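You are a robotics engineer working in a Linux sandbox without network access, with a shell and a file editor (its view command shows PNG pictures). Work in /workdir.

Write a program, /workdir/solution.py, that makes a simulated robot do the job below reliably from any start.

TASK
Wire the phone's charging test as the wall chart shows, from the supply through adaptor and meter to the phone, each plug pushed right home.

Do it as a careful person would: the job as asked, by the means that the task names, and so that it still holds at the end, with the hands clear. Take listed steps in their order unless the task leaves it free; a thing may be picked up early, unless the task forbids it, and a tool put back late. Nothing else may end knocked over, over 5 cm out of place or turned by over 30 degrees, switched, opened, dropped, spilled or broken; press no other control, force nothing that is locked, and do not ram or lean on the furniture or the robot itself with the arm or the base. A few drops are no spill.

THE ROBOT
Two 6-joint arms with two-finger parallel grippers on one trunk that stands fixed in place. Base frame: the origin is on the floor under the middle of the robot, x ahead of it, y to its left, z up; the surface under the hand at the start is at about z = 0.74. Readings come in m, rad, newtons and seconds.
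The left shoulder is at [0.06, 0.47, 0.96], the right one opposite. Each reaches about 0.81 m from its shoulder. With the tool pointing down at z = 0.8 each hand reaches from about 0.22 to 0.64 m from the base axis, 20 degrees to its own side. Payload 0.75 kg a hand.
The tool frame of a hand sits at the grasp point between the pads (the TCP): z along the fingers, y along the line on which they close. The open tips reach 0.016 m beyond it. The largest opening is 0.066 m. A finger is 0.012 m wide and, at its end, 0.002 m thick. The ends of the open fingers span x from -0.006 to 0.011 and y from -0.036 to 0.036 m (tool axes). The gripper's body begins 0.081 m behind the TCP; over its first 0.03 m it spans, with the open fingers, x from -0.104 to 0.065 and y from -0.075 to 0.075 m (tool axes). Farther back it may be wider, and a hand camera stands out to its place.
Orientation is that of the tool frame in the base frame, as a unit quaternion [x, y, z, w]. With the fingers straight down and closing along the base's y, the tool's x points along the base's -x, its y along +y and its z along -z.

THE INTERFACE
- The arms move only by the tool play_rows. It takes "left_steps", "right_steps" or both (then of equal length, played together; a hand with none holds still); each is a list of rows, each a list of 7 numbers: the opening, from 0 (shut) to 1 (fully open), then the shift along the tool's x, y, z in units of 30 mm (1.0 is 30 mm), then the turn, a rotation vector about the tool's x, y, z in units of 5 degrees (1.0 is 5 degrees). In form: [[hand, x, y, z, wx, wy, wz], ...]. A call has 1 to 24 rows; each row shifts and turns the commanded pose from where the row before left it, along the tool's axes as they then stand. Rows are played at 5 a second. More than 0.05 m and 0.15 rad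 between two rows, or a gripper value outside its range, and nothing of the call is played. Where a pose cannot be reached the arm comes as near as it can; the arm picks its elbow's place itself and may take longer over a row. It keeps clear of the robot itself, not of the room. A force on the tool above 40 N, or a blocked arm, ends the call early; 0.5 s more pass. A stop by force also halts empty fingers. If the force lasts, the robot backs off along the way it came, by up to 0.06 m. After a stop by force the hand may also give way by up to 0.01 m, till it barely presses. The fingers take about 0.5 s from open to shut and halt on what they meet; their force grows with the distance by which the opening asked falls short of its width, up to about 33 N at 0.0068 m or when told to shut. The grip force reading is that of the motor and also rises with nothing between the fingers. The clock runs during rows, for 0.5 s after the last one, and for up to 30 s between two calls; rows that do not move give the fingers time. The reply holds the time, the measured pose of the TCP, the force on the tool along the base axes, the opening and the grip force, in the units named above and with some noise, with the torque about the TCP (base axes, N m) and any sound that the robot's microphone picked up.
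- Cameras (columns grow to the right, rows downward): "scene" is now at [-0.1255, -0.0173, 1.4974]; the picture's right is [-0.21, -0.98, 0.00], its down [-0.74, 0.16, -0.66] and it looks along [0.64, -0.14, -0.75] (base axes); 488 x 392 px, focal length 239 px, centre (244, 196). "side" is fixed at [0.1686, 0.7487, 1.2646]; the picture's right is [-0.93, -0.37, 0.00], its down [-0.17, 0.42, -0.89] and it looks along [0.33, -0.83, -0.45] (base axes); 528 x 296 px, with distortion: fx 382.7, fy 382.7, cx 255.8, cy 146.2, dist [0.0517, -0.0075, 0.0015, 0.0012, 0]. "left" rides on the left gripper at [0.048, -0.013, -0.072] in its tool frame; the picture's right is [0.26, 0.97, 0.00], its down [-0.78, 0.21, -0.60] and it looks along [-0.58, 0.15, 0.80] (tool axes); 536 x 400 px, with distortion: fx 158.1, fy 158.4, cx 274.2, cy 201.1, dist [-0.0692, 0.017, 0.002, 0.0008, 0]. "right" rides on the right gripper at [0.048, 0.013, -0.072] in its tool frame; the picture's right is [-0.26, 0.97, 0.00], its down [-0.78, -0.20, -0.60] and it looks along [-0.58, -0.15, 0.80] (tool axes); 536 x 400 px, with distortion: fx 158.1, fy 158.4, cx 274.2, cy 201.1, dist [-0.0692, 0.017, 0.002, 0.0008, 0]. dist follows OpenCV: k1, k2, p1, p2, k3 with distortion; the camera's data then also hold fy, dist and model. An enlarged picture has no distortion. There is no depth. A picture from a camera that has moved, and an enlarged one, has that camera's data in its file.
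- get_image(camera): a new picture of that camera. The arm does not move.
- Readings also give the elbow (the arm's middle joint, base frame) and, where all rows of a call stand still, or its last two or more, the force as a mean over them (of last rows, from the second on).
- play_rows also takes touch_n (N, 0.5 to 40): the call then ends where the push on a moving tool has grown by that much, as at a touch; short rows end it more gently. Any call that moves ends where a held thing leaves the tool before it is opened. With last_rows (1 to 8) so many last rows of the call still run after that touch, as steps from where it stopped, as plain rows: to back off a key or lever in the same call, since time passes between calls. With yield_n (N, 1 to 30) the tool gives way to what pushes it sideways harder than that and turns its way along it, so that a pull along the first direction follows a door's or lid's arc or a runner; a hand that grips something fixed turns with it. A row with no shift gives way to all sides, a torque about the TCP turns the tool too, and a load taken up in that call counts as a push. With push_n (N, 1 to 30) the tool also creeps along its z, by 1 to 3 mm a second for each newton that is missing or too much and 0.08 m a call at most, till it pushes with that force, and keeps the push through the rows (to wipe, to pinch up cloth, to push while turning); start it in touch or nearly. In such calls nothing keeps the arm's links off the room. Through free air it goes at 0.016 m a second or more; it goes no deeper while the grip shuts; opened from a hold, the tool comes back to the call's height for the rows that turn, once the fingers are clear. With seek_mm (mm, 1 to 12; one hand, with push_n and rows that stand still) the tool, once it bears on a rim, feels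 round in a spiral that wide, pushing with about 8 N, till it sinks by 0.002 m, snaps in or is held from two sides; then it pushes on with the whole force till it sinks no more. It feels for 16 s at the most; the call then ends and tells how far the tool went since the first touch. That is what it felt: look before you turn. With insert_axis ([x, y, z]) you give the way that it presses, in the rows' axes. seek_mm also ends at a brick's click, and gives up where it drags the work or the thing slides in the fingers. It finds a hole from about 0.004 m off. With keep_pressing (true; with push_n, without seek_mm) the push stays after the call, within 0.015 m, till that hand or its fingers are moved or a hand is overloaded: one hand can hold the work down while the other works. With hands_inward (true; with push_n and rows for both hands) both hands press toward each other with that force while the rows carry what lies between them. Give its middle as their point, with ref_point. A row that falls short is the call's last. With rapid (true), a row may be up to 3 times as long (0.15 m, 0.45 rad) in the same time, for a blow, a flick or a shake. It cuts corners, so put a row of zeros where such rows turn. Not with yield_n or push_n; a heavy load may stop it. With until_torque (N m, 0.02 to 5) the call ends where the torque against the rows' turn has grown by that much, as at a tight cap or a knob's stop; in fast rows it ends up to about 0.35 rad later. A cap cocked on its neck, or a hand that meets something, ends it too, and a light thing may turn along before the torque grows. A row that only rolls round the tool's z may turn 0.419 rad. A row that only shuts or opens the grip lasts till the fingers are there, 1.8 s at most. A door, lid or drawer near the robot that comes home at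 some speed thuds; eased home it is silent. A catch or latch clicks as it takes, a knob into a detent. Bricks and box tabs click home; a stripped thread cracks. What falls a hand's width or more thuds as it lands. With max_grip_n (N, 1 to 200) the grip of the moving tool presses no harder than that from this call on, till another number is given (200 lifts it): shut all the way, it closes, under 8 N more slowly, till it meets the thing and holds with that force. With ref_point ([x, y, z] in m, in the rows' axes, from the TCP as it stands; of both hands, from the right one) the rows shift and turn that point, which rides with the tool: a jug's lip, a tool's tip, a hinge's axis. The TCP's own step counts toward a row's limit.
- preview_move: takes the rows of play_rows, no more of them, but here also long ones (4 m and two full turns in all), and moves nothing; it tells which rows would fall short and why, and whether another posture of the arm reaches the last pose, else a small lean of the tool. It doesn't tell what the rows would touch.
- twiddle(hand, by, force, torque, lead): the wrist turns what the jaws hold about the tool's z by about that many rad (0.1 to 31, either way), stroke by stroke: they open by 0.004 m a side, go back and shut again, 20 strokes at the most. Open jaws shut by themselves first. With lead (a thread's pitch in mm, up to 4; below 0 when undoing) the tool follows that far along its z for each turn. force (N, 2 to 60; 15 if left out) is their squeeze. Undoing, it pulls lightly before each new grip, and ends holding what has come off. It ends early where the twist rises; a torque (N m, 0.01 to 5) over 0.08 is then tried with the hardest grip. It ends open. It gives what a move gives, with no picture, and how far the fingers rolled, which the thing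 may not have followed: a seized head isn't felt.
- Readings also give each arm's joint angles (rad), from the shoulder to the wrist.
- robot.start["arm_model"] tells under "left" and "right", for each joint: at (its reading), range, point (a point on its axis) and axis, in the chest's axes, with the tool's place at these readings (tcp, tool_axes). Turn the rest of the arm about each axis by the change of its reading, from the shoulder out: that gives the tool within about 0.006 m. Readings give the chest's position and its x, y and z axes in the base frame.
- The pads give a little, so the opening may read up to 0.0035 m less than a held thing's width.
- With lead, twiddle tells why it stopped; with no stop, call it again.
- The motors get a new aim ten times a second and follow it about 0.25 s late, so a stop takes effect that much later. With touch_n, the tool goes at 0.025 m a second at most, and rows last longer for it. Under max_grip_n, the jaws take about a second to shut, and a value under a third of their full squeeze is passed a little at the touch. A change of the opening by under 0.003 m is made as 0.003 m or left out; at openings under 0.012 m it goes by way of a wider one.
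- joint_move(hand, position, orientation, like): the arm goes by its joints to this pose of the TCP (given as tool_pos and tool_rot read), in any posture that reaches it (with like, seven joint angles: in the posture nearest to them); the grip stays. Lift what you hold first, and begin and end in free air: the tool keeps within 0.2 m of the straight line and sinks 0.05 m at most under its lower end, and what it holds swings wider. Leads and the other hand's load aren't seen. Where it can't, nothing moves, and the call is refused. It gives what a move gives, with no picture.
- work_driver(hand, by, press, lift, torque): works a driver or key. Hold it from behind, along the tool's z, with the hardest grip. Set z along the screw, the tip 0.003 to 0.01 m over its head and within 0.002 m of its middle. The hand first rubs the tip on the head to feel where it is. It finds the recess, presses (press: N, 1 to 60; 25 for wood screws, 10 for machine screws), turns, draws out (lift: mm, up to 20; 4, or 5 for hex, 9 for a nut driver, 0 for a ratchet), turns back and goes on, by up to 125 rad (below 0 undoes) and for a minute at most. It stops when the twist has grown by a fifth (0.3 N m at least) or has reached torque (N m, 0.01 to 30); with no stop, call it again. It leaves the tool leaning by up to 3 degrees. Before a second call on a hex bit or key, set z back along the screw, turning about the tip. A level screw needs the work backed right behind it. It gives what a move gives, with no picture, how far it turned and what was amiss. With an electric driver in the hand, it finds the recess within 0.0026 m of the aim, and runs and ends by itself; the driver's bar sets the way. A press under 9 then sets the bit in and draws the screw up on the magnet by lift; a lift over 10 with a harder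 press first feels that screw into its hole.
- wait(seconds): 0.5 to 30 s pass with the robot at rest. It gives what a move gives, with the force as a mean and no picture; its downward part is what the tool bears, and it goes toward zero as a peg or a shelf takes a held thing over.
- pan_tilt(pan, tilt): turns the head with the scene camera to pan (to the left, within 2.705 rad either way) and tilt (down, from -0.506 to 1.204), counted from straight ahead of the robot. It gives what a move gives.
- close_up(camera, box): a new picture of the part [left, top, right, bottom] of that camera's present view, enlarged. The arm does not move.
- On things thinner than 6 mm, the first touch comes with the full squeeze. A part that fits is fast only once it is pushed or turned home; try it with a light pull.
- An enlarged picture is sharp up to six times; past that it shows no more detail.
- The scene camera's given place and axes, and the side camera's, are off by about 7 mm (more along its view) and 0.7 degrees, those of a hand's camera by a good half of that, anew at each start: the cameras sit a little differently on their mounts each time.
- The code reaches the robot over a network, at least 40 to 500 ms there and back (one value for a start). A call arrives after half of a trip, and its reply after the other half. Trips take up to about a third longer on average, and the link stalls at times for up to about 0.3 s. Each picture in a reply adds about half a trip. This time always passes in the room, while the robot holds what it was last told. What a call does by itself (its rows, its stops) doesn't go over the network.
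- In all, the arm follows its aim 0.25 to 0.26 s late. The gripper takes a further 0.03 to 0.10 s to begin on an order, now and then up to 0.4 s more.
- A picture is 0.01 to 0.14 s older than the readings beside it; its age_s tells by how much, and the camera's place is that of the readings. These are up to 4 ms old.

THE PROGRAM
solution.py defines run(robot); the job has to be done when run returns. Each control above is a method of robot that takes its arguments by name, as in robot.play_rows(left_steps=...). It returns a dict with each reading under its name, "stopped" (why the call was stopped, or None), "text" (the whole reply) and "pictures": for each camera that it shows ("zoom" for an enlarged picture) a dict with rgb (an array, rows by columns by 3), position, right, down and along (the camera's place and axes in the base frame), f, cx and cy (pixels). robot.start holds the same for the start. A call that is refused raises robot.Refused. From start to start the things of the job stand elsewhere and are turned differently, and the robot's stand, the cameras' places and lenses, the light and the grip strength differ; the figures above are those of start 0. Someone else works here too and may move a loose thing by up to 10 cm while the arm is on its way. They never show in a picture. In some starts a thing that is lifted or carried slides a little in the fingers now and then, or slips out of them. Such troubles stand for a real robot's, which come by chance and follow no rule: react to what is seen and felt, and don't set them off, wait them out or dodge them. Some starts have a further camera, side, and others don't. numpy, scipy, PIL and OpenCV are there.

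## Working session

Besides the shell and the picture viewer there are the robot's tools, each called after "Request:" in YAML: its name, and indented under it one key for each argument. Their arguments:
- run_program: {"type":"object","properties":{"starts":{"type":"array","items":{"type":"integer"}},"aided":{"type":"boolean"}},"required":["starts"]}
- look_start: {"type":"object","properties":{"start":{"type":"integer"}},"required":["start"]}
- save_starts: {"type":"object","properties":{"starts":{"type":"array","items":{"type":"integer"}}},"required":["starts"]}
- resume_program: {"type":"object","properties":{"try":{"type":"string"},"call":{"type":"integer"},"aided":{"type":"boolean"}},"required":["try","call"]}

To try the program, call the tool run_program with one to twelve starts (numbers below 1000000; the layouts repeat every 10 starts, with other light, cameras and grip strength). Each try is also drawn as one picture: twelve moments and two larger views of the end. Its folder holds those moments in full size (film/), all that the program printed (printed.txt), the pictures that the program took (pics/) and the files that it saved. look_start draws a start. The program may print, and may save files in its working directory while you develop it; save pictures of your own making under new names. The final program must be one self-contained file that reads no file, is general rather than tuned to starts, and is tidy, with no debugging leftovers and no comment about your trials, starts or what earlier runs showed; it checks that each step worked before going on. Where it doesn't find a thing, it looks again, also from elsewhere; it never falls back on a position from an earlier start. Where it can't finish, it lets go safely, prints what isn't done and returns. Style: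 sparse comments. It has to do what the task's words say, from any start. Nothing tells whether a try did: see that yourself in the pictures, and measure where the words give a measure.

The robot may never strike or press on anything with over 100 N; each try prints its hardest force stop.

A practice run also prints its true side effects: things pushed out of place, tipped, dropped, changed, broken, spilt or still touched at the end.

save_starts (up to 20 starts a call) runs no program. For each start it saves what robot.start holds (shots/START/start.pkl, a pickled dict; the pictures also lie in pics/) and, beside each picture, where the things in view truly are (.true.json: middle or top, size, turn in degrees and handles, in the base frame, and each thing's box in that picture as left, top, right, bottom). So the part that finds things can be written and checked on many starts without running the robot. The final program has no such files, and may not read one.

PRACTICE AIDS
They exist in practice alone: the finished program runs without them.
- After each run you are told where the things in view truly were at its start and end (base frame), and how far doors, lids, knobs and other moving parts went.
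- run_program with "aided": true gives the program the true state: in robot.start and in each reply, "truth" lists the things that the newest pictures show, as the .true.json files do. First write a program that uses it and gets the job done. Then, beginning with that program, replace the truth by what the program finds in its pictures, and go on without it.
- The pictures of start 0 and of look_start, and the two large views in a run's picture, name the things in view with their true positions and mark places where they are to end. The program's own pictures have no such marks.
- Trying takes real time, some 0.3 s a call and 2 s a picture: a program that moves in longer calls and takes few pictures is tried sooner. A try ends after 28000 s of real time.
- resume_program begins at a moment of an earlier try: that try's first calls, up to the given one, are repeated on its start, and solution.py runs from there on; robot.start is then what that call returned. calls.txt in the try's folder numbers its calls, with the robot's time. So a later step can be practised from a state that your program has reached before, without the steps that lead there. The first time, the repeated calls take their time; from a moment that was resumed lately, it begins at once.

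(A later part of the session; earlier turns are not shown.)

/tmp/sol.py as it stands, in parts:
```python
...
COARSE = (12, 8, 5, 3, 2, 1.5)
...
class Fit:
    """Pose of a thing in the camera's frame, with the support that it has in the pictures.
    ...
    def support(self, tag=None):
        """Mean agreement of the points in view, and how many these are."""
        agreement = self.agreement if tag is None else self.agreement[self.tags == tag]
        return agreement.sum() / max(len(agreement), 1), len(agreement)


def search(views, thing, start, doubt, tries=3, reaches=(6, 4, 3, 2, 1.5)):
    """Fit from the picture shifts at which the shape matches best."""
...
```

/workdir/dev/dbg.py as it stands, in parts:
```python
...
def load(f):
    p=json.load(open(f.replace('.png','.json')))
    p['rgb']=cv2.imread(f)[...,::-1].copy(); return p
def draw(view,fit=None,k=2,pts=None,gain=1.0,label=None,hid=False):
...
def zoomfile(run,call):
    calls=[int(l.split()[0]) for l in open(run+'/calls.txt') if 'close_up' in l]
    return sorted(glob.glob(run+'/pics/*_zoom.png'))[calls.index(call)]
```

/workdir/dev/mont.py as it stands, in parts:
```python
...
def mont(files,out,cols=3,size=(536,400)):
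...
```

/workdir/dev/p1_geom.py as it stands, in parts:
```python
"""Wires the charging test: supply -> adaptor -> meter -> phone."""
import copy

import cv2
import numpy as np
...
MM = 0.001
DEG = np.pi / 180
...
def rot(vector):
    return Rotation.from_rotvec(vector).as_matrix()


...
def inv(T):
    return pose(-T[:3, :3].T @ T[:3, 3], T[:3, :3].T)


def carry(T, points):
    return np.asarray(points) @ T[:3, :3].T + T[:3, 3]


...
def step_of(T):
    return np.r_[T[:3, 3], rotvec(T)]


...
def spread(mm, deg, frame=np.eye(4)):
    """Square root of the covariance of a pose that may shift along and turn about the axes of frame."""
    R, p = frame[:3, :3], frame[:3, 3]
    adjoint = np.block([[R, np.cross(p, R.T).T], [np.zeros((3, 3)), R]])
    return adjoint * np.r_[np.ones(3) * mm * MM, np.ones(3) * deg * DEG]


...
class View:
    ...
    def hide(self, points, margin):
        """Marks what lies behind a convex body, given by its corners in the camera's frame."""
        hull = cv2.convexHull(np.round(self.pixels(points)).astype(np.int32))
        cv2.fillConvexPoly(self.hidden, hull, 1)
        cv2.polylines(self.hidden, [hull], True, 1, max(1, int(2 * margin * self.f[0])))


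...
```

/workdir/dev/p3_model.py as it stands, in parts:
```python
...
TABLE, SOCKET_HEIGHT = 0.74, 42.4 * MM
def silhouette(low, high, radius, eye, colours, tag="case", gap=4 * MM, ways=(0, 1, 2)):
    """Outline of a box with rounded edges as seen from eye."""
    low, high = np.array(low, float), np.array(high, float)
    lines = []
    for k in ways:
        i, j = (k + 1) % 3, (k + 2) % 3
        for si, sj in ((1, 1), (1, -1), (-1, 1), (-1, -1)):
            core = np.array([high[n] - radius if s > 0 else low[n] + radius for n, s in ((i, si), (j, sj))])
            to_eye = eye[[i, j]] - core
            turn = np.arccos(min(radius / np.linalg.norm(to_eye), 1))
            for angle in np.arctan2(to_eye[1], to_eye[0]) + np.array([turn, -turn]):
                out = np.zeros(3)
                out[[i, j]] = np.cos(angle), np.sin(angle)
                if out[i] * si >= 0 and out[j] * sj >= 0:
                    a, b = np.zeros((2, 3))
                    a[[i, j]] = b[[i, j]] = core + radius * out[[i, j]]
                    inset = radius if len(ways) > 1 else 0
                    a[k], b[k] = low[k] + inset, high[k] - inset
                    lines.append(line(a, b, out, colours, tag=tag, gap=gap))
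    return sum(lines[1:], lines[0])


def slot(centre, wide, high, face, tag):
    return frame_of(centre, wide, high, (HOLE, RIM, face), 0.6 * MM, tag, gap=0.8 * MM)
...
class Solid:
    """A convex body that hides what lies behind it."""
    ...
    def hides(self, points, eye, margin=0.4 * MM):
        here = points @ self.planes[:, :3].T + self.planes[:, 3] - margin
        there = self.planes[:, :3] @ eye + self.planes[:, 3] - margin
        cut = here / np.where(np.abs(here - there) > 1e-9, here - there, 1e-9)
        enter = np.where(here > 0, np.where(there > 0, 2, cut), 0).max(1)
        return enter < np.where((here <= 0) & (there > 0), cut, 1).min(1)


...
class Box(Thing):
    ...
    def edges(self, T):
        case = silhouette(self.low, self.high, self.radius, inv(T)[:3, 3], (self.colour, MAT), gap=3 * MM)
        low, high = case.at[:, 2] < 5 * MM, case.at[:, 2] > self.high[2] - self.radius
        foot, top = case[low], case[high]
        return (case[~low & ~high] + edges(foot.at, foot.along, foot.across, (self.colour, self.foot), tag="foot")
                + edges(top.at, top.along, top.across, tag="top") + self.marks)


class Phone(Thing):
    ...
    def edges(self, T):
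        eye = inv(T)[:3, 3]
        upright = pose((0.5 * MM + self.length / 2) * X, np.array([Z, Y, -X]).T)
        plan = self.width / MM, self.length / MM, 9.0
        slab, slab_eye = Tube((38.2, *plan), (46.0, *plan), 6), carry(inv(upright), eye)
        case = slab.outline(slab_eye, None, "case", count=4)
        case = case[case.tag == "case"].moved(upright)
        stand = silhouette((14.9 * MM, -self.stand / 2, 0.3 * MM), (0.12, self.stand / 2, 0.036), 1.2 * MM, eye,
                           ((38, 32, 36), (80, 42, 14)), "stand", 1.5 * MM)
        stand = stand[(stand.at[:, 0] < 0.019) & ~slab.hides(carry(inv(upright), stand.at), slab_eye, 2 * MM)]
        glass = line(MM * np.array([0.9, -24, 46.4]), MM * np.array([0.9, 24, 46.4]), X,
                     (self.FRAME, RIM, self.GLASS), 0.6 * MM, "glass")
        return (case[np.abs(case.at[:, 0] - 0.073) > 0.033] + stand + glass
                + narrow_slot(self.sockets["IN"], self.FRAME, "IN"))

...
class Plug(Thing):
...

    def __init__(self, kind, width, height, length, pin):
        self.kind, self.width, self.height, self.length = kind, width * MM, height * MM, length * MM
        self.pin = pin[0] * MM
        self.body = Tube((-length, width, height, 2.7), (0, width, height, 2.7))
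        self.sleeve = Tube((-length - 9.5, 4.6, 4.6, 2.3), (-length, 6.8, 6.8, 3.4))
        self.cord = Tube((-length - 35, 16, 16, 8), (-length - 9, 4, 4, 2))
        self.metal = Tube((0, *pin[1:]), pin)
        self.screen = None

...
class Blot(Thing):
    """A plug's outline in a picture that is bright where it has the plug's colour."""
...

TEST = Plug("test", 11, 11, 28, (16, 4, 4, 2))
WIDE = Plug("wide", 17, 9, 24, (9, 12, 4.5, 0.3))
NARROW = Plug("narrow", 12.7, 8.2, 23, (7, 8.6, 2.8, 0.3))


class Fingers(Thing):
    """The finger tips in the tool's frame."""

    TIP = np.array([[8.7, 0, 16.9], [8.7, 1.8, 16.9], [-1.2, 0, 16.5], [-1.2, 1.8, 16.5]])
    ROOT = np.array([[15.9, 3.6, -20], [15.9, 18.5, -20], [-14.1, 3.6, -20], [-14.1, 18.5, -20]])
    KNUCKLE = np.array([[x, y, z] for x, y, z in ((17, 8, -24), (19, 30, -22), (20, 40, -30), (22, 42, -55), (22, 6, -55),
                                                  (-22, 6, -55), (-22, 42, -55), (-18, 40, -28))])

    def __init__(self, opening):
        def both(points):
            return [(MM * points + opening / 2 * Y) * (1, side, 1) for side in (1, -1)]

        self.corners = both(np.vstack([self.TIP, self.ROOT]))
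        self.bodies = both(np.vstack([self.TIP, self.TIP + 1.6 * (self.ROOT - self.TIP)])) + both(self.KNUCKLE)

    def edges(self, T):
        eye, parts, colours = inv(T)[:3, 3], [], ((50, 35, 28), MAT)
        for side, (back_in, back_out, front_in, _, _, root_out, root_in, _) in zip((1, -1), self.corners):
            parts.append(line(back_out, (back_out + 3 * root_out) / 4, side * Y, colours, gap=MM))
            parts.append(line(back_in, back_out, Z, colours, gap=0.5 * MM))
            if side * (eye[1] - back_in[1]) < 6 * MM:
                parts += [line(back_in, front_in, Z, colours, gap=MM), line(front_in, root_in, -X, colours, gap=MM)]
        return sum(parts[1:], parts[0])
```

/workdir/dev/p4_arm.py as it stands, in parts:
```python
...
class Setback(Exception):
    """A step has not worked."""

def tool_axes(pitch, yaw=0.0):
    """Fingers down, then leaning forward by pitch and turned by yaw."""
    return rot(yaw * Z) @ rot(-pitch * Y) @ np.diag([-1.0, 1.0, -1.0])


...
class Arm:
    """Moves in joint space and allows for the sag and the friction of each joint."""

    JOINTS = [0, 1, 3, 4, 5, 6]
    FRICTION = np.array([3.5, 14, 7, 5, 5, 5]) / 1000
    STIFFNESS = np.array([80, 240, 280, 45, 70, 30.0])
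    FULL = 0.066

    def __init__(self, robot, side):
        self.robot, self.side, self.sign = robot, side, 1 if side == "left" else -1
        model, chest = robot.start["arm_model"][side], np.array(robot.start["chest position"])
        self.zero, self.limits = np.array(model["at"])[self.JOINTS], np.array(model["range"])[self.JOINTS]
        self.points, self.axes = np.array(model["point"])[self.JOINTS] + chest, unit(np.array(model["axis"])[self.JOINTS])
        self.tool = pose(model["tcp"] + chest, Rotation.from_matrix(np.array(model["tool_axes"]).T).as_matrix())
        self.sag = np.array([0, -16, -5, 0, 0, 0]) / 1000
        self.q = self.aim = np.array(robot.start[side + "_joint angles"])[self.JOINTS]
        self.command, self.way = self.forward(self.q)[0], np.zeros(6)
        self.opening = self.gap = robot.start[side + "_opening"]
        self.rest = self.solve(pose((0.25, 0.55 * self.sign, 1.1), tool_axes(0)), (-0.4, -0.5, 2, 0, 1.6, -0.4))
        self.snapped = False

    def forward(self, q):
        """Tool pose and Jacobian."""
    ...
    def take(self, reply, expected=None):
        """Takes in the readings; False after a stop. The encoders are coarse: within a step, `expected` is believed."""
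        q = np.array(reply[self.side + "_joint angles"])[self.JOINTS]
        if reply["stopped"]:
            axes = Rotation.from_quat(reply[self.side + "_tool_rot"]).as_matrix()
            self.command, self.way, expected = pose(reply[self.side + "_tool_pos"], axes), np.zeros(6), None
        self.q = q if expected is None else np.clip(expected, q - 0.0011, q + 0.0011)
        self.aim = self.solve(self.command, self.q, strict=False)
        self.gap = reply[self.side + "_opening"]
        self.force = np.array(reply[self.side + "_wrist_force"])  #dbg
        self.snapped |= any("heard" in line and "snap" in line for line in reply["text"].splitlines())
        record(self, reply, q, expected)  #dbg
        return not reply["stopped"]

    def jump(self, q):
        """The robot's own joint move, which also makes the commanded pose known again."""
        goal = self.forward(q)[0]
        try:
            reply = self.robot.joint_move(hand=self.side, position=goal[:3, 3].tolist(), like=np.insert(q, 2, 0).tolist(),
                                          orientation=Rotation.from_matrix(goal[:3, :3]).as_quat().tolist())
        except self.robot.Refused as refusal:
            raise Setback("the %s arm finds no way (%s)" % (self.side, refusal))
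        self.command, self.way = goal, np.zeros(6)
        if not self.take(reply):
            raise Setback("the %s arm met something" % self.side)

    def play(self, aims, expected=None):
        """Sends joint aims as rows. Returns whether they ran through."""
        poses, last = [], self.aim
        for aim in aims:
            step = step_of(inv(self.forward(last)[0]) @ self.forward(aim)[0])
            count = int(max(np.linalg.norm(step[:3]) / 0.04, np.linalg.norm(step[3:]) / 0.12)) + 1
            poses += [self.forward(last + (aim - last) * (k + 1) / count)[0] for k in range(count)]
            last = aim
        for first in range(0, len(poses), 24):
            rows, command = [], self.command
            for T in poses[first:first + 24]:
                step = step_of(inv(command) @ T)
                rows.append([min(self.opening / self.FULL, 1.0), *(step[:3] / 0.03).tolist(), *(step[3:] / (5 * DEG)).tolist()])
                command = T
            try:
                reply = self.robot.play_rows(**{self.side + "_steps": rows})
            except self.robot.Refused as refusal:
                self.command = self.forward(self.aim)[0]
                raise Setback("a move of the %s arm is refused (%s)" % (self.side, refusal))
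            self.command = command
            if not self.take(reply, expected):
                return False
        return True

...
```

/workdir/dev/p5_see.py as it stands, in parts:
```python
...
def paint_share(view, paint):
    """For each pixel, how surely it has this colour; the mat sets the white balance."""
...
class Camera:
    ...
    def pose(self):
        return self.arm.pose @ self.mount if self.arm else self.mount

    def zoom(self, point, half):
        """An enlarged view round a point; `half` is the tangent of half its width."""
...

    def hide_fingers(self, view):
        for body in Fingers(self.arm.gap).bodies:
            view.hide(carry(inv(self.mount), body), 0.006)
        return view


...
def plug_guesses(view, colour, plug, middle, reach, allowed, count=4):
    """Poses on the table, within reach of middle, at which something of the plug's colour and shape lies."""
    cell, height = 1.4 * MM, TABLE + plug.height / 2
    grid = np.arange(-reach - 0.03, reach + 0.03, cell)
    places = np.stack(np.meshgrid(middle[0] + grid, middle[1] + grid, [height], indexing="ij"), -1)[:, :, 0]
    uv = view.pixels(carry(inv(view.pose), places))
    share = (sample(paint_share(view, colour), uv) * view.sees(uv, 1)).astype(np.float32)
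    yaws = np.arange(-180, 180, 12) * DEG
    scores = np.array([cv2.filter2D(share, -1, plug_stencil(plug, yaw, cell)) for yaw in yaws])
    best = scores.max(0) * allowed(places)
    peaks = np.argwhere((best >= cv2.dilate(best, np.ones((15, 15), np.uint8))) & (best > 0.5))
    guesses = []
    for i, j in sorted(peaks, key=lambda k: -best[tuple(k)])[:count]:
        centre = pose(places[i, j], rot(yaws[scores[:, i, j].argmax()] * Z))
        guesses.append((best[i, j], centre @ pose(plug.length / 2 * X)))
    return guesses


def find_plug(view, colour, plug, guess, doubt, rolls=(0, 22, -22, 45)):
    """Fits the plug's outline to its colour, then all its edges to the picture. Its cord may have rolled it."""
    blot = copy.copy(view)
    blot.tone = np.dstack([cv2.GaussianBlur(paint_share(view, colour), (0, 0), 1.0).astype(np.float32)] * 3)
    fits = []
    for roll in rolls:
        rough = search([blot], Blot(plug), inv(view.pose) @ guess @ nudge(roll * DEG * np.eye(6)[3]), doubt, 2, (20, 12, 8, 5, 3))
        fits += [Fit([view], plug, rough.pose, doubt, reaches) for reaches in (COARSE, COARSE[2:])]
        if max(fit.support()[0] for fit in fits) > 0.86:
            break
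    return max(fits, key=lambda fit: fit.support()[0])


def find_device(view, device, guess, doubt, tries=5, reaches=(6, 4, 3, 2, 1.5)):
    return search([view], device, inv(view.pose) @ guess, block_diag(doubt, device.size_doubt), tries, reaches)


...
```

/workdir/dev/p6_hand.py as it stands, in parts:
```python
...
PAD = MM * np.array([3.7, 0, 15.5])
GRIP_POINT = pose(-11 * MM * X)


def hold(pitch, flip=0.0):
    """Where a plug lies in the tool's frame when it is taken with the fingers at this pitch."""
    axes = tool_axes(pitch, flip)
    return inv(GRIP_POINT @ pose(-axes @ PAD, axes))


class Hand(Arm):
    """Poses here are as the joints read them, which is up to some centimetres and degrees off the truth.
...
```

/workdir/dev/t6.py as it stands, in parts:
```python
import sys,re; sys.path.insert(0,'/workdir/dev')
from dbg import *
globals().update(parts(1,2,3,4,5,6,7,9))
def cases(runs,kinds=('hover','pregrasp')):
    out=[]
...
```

```bash
cd /workdir; cp -r dev /tmp/dev_016; python3 - <<'E'
p='dev/p3_model.py'; s=open(p).read()
s=s.replace('''        stand = silhouette((14.9 * MM, -self.stand / 2, 0.3 * MM), (0.12, self.stand / 2, 0.036), 1.2 * MM, eye,
                           ((38, 32, 36), (80, 42, 14)), "stand", 1.5 * MM)
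''','''        block = (14.9 * MM, -self.stand / 2, 0.3 * MM), (0.12, self.stand / 2, 0.036), 1.2 * MM, eye
        stand = (silhouette(*block, ((29, 25, 25), (56, 35, 17)), "stand", 1.5 * MM, ways=(1,))
                 + silhouette(*block, ((32, 27, 26), (85, 55, 25)), "stand", 1.5 * MM, ways=(2,)))
''')
s=s.replace('''                    inset = radius if len(ways) > 1 else 0
                    a[k], b[k] = low[k] + inset, high[k] - inset
''','''                    a[k], b[k] = low[k] + radius, high[k] - radius
''')
s=s.replace('''    return sum(lines[1:], lines[0])


def slot''','''    return sum(lines, edges(np.zeros((0, 3)), X, Y))


def slot''')
s=s.replace('''    def __init__(self, kind, width, height, length, pin):
        self.kind, self.width''','''    def __init__(self, kind, width, height, length, pin, play):
        self.play = np.array(play) * MM
        self.kind, self.width''')
s=s.replace('(16, 4, 4, 2))','(16, 4, 4, 2), (1.5, 1.5))').replace('(9, 12, 4.5, 0.3))','(9, 12, 4.5, 0.3), (1.5, 1.0))').replace('(7, 8.6, 2.8, 0.3))','(7, 8.6, 2.8, 0.3), (1.4, 0.9))')
open(p,'w').write(s)

p='dev/p4_arm.py'; s=open(p).read()
s=s.replace('''def tool_axes(''','''class Link:
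    """Passes calls on to the robot and notes whether the last sound of a plug was that of going home."""

    def __init__(self, robot):
        self.robot, self.start, self.snapped = robot, robot.start, False

    def __getattr__(self, name):
        def call(**arguments):
            try:
                reply = getattr(self.robot, name)(**arguments)
            except self.robot.Refused as refusal:
                raise Setback("%s is refused: %s" % (name, refusal))
            for sound in re.findall("snap|pop", " ".join(re.findall("heard.*", reply["text"]))):
                self.snapped = sound == "snap"
            return reply
        return call


def tool_axes(''')
s=s.replace("FRICTION = np.array([3.5, 14, 7, 5, 5, 5]) / 1000","FRICTION = np.array([3.2, 15.5, 8, 3, 4, 4]) / 1000")
s=s.replace('''        self.snapped = False

    def forward''','''        self.force = np.zeros(3)

    def forward''')
s=s.replace('''        self.gap = reply[self.side + "_opening"]
        self.force = np.array(reply[self.side + "_wrist_force"])  #dbg
        self.snapped |= any("heard" in line and "snap" in line for line in reply["text"].splitlines())
''','''        self.gap, self.force = reply[self.side + "_opening"], np.array(reply[self.side + "_wrist_force"])
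''')
s=s.replace('''        try:
            reply = self.robot.joint_move(hand=self.side, position=goal[:3, 3].tolist(), like=np.insert(q, 2, 0).tolist(),
                                          orientation=Rotation.from_matrix(goal[:3, :3]).as_quat().tolist())
        except self.robot.Refused as refusal:
            raise Setback("the %s arm finds no way (%s)" % (self.side, refusal))
''','''        reply = self.robot.joint_move(hand=self.side, position=goal[:3, 3].tolist(), like=np.insert(q, 2, 0).tolist(),
                                      orientation=Rotation.from_matrix(goal[:3, :3]).as_quat().tolist())
''')
s=s.replace('''            try:
                reply = self.robot.play_rows(**{self.side + "_steps": rows})
            except self.robot.Refused as refusal:
                self.command = self.forward(self.aim)[0]
                raise Setback("a move of the %s arm is refused (%s)" % (self.side, refusal))
''','''            reply = self.robot.play_rows(**{self.side + "_steps": rows})
''')
open(p,'w').write(s)
p='dev/p1_geom.py'; s=open(p).read()
s=s.replace('import copy\n','import copy\nimport re\n')
open(p,'w').write(s)

p='dev/p5_see.py'; s=open(p).read()
a=s.index('def find_plug('); b=s.index('def find_device(')
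s=s[:a]+'''def find_plug(view, colour, plug, guess, doubt, turns):
    """Fits the plug's outline to its colour, then all its edges to the picture, from each of the turns (degrees)."""
    blot = copy.copy(view)
    blot.tone = np.dstack([cv2.GaussianBlur(paint_share(view, colour), (0, 0), 1.0).astype(np.float32)] * 3)
    fits = []
    for turn in turns:
        start = guess @ GRIP_POINT @ pose(axes=rot(np.multiply(turn, DEG))) @ inv(GRIP_POINT)
        rough = search([blot], Blot(plug), start, doubt, 2, (20, 12, 8, 5, 3))
        fits += [Fit([view], plug, rough.pose, doubt, reaches) for reaches in (COARSE, COARSE[2:])]
        if max(fit.support()[0] for fit in fits) > 0.84:
            break
    return max(fits, key=lambda fit: fit.support()[0])


'''+s[b:]
s=s.replace('''    """Poses on the table, within reach of middle, at which something of the plug's colour and shape lies."""
    cell, height = 1.4 * MM, TABLE + plug.height / 2
''','''    """Level poses, within reach of middle, at which something of the plug's colour and shape lies."""
    cell = 1.4 * MM
''').replace("middle[1] + grid, [height], indexing","middle[1] + grid, [middle[2]], indexing")
s=s.replace('''    def hide_fingers(self, view):
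        for body in Fingers(self.arm.gap).bodies:
            view.hide(carry(inv(self.mount), body), 0.006)
        return view
''','''    def view_of(self, point, radius):
        return self.hide_fingers(self.zoom(point, radius / np.linalg.norm(point - self.pose[:3, 3])))

    def hide_fingers(self, view):
        for body in Fingers(self.arm.gap).bodies if self.arm else []:
            view.hide(carry(inv(self.mount), body), 0.006)
        return view
''')
open(p,'w').write(s)
p='dev/p3_model.py'; s=open(p).read()
s=s.replace('''

class Fingers(Thing):''','''GRIP_POINT = pose(-11 * MM * X)


class Fingers(Thing):''')
open(p,'w').write(s)
E
sed -n '/^TEST/,/^class Fingers/p' dev/p3_model.py; grep -n "ways" dev/p*.py
cat > dev/t8.py <<'E'
from t6 import *
cs=[c for c in cases(sorted(glob.glob('/workdir/runs/016*')),('held',))]
first=[c for i,c in enumerate(cs) if i==0 or c['call']-cs[i-1]['call']>8 or c['run']!=cs[i-1]['run'] or c['sup']<0.66]
st=pickle.load(open('/workdir/shots/13/start.pkl','rb'))
class R: start=st
hands={s:Hand(R,s) for s in('left','right')}
P=dict(test=TEST,wide=WIDE,narrow=NARROW)
ims=[];res=[]
for c in first:
    h=hands[c['side']]; plug=P[c['kind']]
    mv=[m for m in pickle.load(open(c['run']+'/moves.pkl','rb')) if m['n']<c['call'] and m['side']==c['side']][-1]
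    h.q=mv['q']; h.gap=float(mv['opening'])
    v=View(load(zoomfile(c['run'],c['call']))); v.pose=h.camera.pose; mount=h.camera.mount
    fingers = [Solid(body) for body in Fingers(h.gap).bodies[:2]]
    plug.screen = lambda points: np.any([body.hides(carry(mount, points), mount[:3, 3]) for body in fingers], 0)
    held=hold(c['pitch']*DEG); t=time.time()
    f=find_plug(v,c['col'],plug,inv(mount)@held,spread((5,1,3),(6,9,2),GRIP_POINT),((0,0,0),(0,20,0),(0,-20,0),(25,0,0),(-25,0,0)))
    d=step_of(inv(held)@mount@f.pose)
    res.append((c['sup'],f.support()[0],time.time()-t))
    if f.support()[0]<0.8 or c['sup']<0.7:
        print(c['run'][-11:],c['call'],c['col'],c['kind'],c['what'],c['sup'],round(f.support()[0],2),(d[:3]/MM).round(1),(d[3:]/DEG).round(1))
        ims.append(draw(v,f,1))
r=np.array(res); print(len(r),r.mean(0),r.min(0),r.max(0))
mont(ims[:12],'/tmp/m.png',4,(380,284))
E
cd dev; python3 t8.py
```

```text
TEST = Plug("test", 11, 11, 28, (16, 4, 4, 2), (1.5, 1.5))
WIDE = Plug("wide", 17, 9, 24, (9, 12, 4.5, 0.3), (1.5, 1.0))
NARROW = Plug("narrow", 12.7, 8.2, 23, (7, 8.6, 2.8, 0.3), (1.4, 0.9))
GRIP_POINT = pose(-11 * MM * X)


class Fingers(Thing):
dev/p2_fit.py:105:    The columns of `doubt` are the ways in which pose and (from the seventh row on) size may be off."""
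dev/p3_model.py:11:def silhouette(low, high, radius, eye, colours, tag="case", gap=4 * MM, ways=(0, 1, 2)):
dev/p3_model.py:15:    for k in ways:
dev/p3_model.py:137:        stand = (silhouette(*block, ((29, 25, 25), (56, 35, 17)), "stand", 1.5 * MM, ways=(1,))
dev/p3_model.py:138:                 + silhouette(*block, ((32, 27, 26), (85, 55, 25)), "stand", 1.5 * MM, ways=(2,)))
016_start10 70 black test held 0.587 0.91 [-19.8  -1.9   5.5] [  4.7 -17.6  -2.8]
016_start10 75 black test held 0.554 0.83 [-19.6  -2.    5.5] [  4.8 -17.7  -2.6]
016_start10 77 black test held 0.597 0.87 [-19.6  -2.    5.5] [  4.8 -17.6  -2.7]
016_start10 81 black test held 0.629 0.89 [-19.5  -2.    5.4] [  5.1 -17.6  -2.5]
016_start10 83 black test held 0.647 0.86 [-19.6  -2.    5.5] [  4.6 -17.7  -2.5]
016_start10 85 black test held 0.632 0.71 [-14.6  -0.9   3.5] [  8.6 -11.9  -0.4]
016_start10 92 black test held 0.621 0.85 [-19.8  -2.    5.5] [  4.5 -19.1  -1.8]
016_start10 240 white narrow held 0.846 0.72 [-2.8 -3.5  2.4] [-0.8 -0.6 -3.4]
016_start10 296 green wide held 0.863 0.77 [-5.9 -2.9  3.3] [-1.  -0.7 -2. ]
016_start10 333 green narrow held 0.835 0.8 [-5.3 -3.3  2.5] [-4.3 -0.1 -3. ]
016_start12 30 black test held 0.814 0.77 [-9.1  1.4  2.1] [-0.2  0.2  2.3]
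016_start12 106 red test held 0.813 0.74 [-6.8  0.8  2.8] [-4.4 12.1  1.3]
016_start12 385 green wide held 0.885 0.56 [-9.9 -2.6  3.2] [3.2 8.2 0.3]
016_start12 422 green narrow held 0.85 0.79 [ 0.1  0.8 -5.4] [-0.9 23.1 -1.2]
016_start12 444 green narrow held 0.817 0.71 [ 3.6  0.8 -6. ] [-2.3 19.6  0.6]
016_start13 174 white narrow held 0.89 0.79 [-5.1 -2.8  0.1] [-0.2  0.  -0.8]
016_start13 252 green narrow held 0.837 0.75 [-3.5 -3.7 -0.7] [-0.8  0.6 -3.3]
016_start14 30 black test held 0.878 0.54 [-5.2  2.   3.2] [-0.3  0.6 -4.9]
016_start14 66 black test held 0.846 0.55 [-3.1  3.   5.4] [-13.7   0.7  -2. ]
016_start14 127 red test held 0.87 0.46 [-10.7   1.1   3.5] [-19.9   2.6  -2.6]
016_start14 167 red test held 0.872 0.73 [-3.1  3.9  3.2] [ 2.   1.1 -2.2]
016_start14 203 white wide held 0.887 0.77 [-1.7  6.2  1.4] [ 1.6 -0.3  2.9]
016_start14 250 white wide held 0.845 0.73 [-4.2  5.9  2.5] [1.5 0.6 3.2]
40 [0.82 0.79 0.53] [0.55 0.46 0.18] [0.92 0.92 0.96]
```

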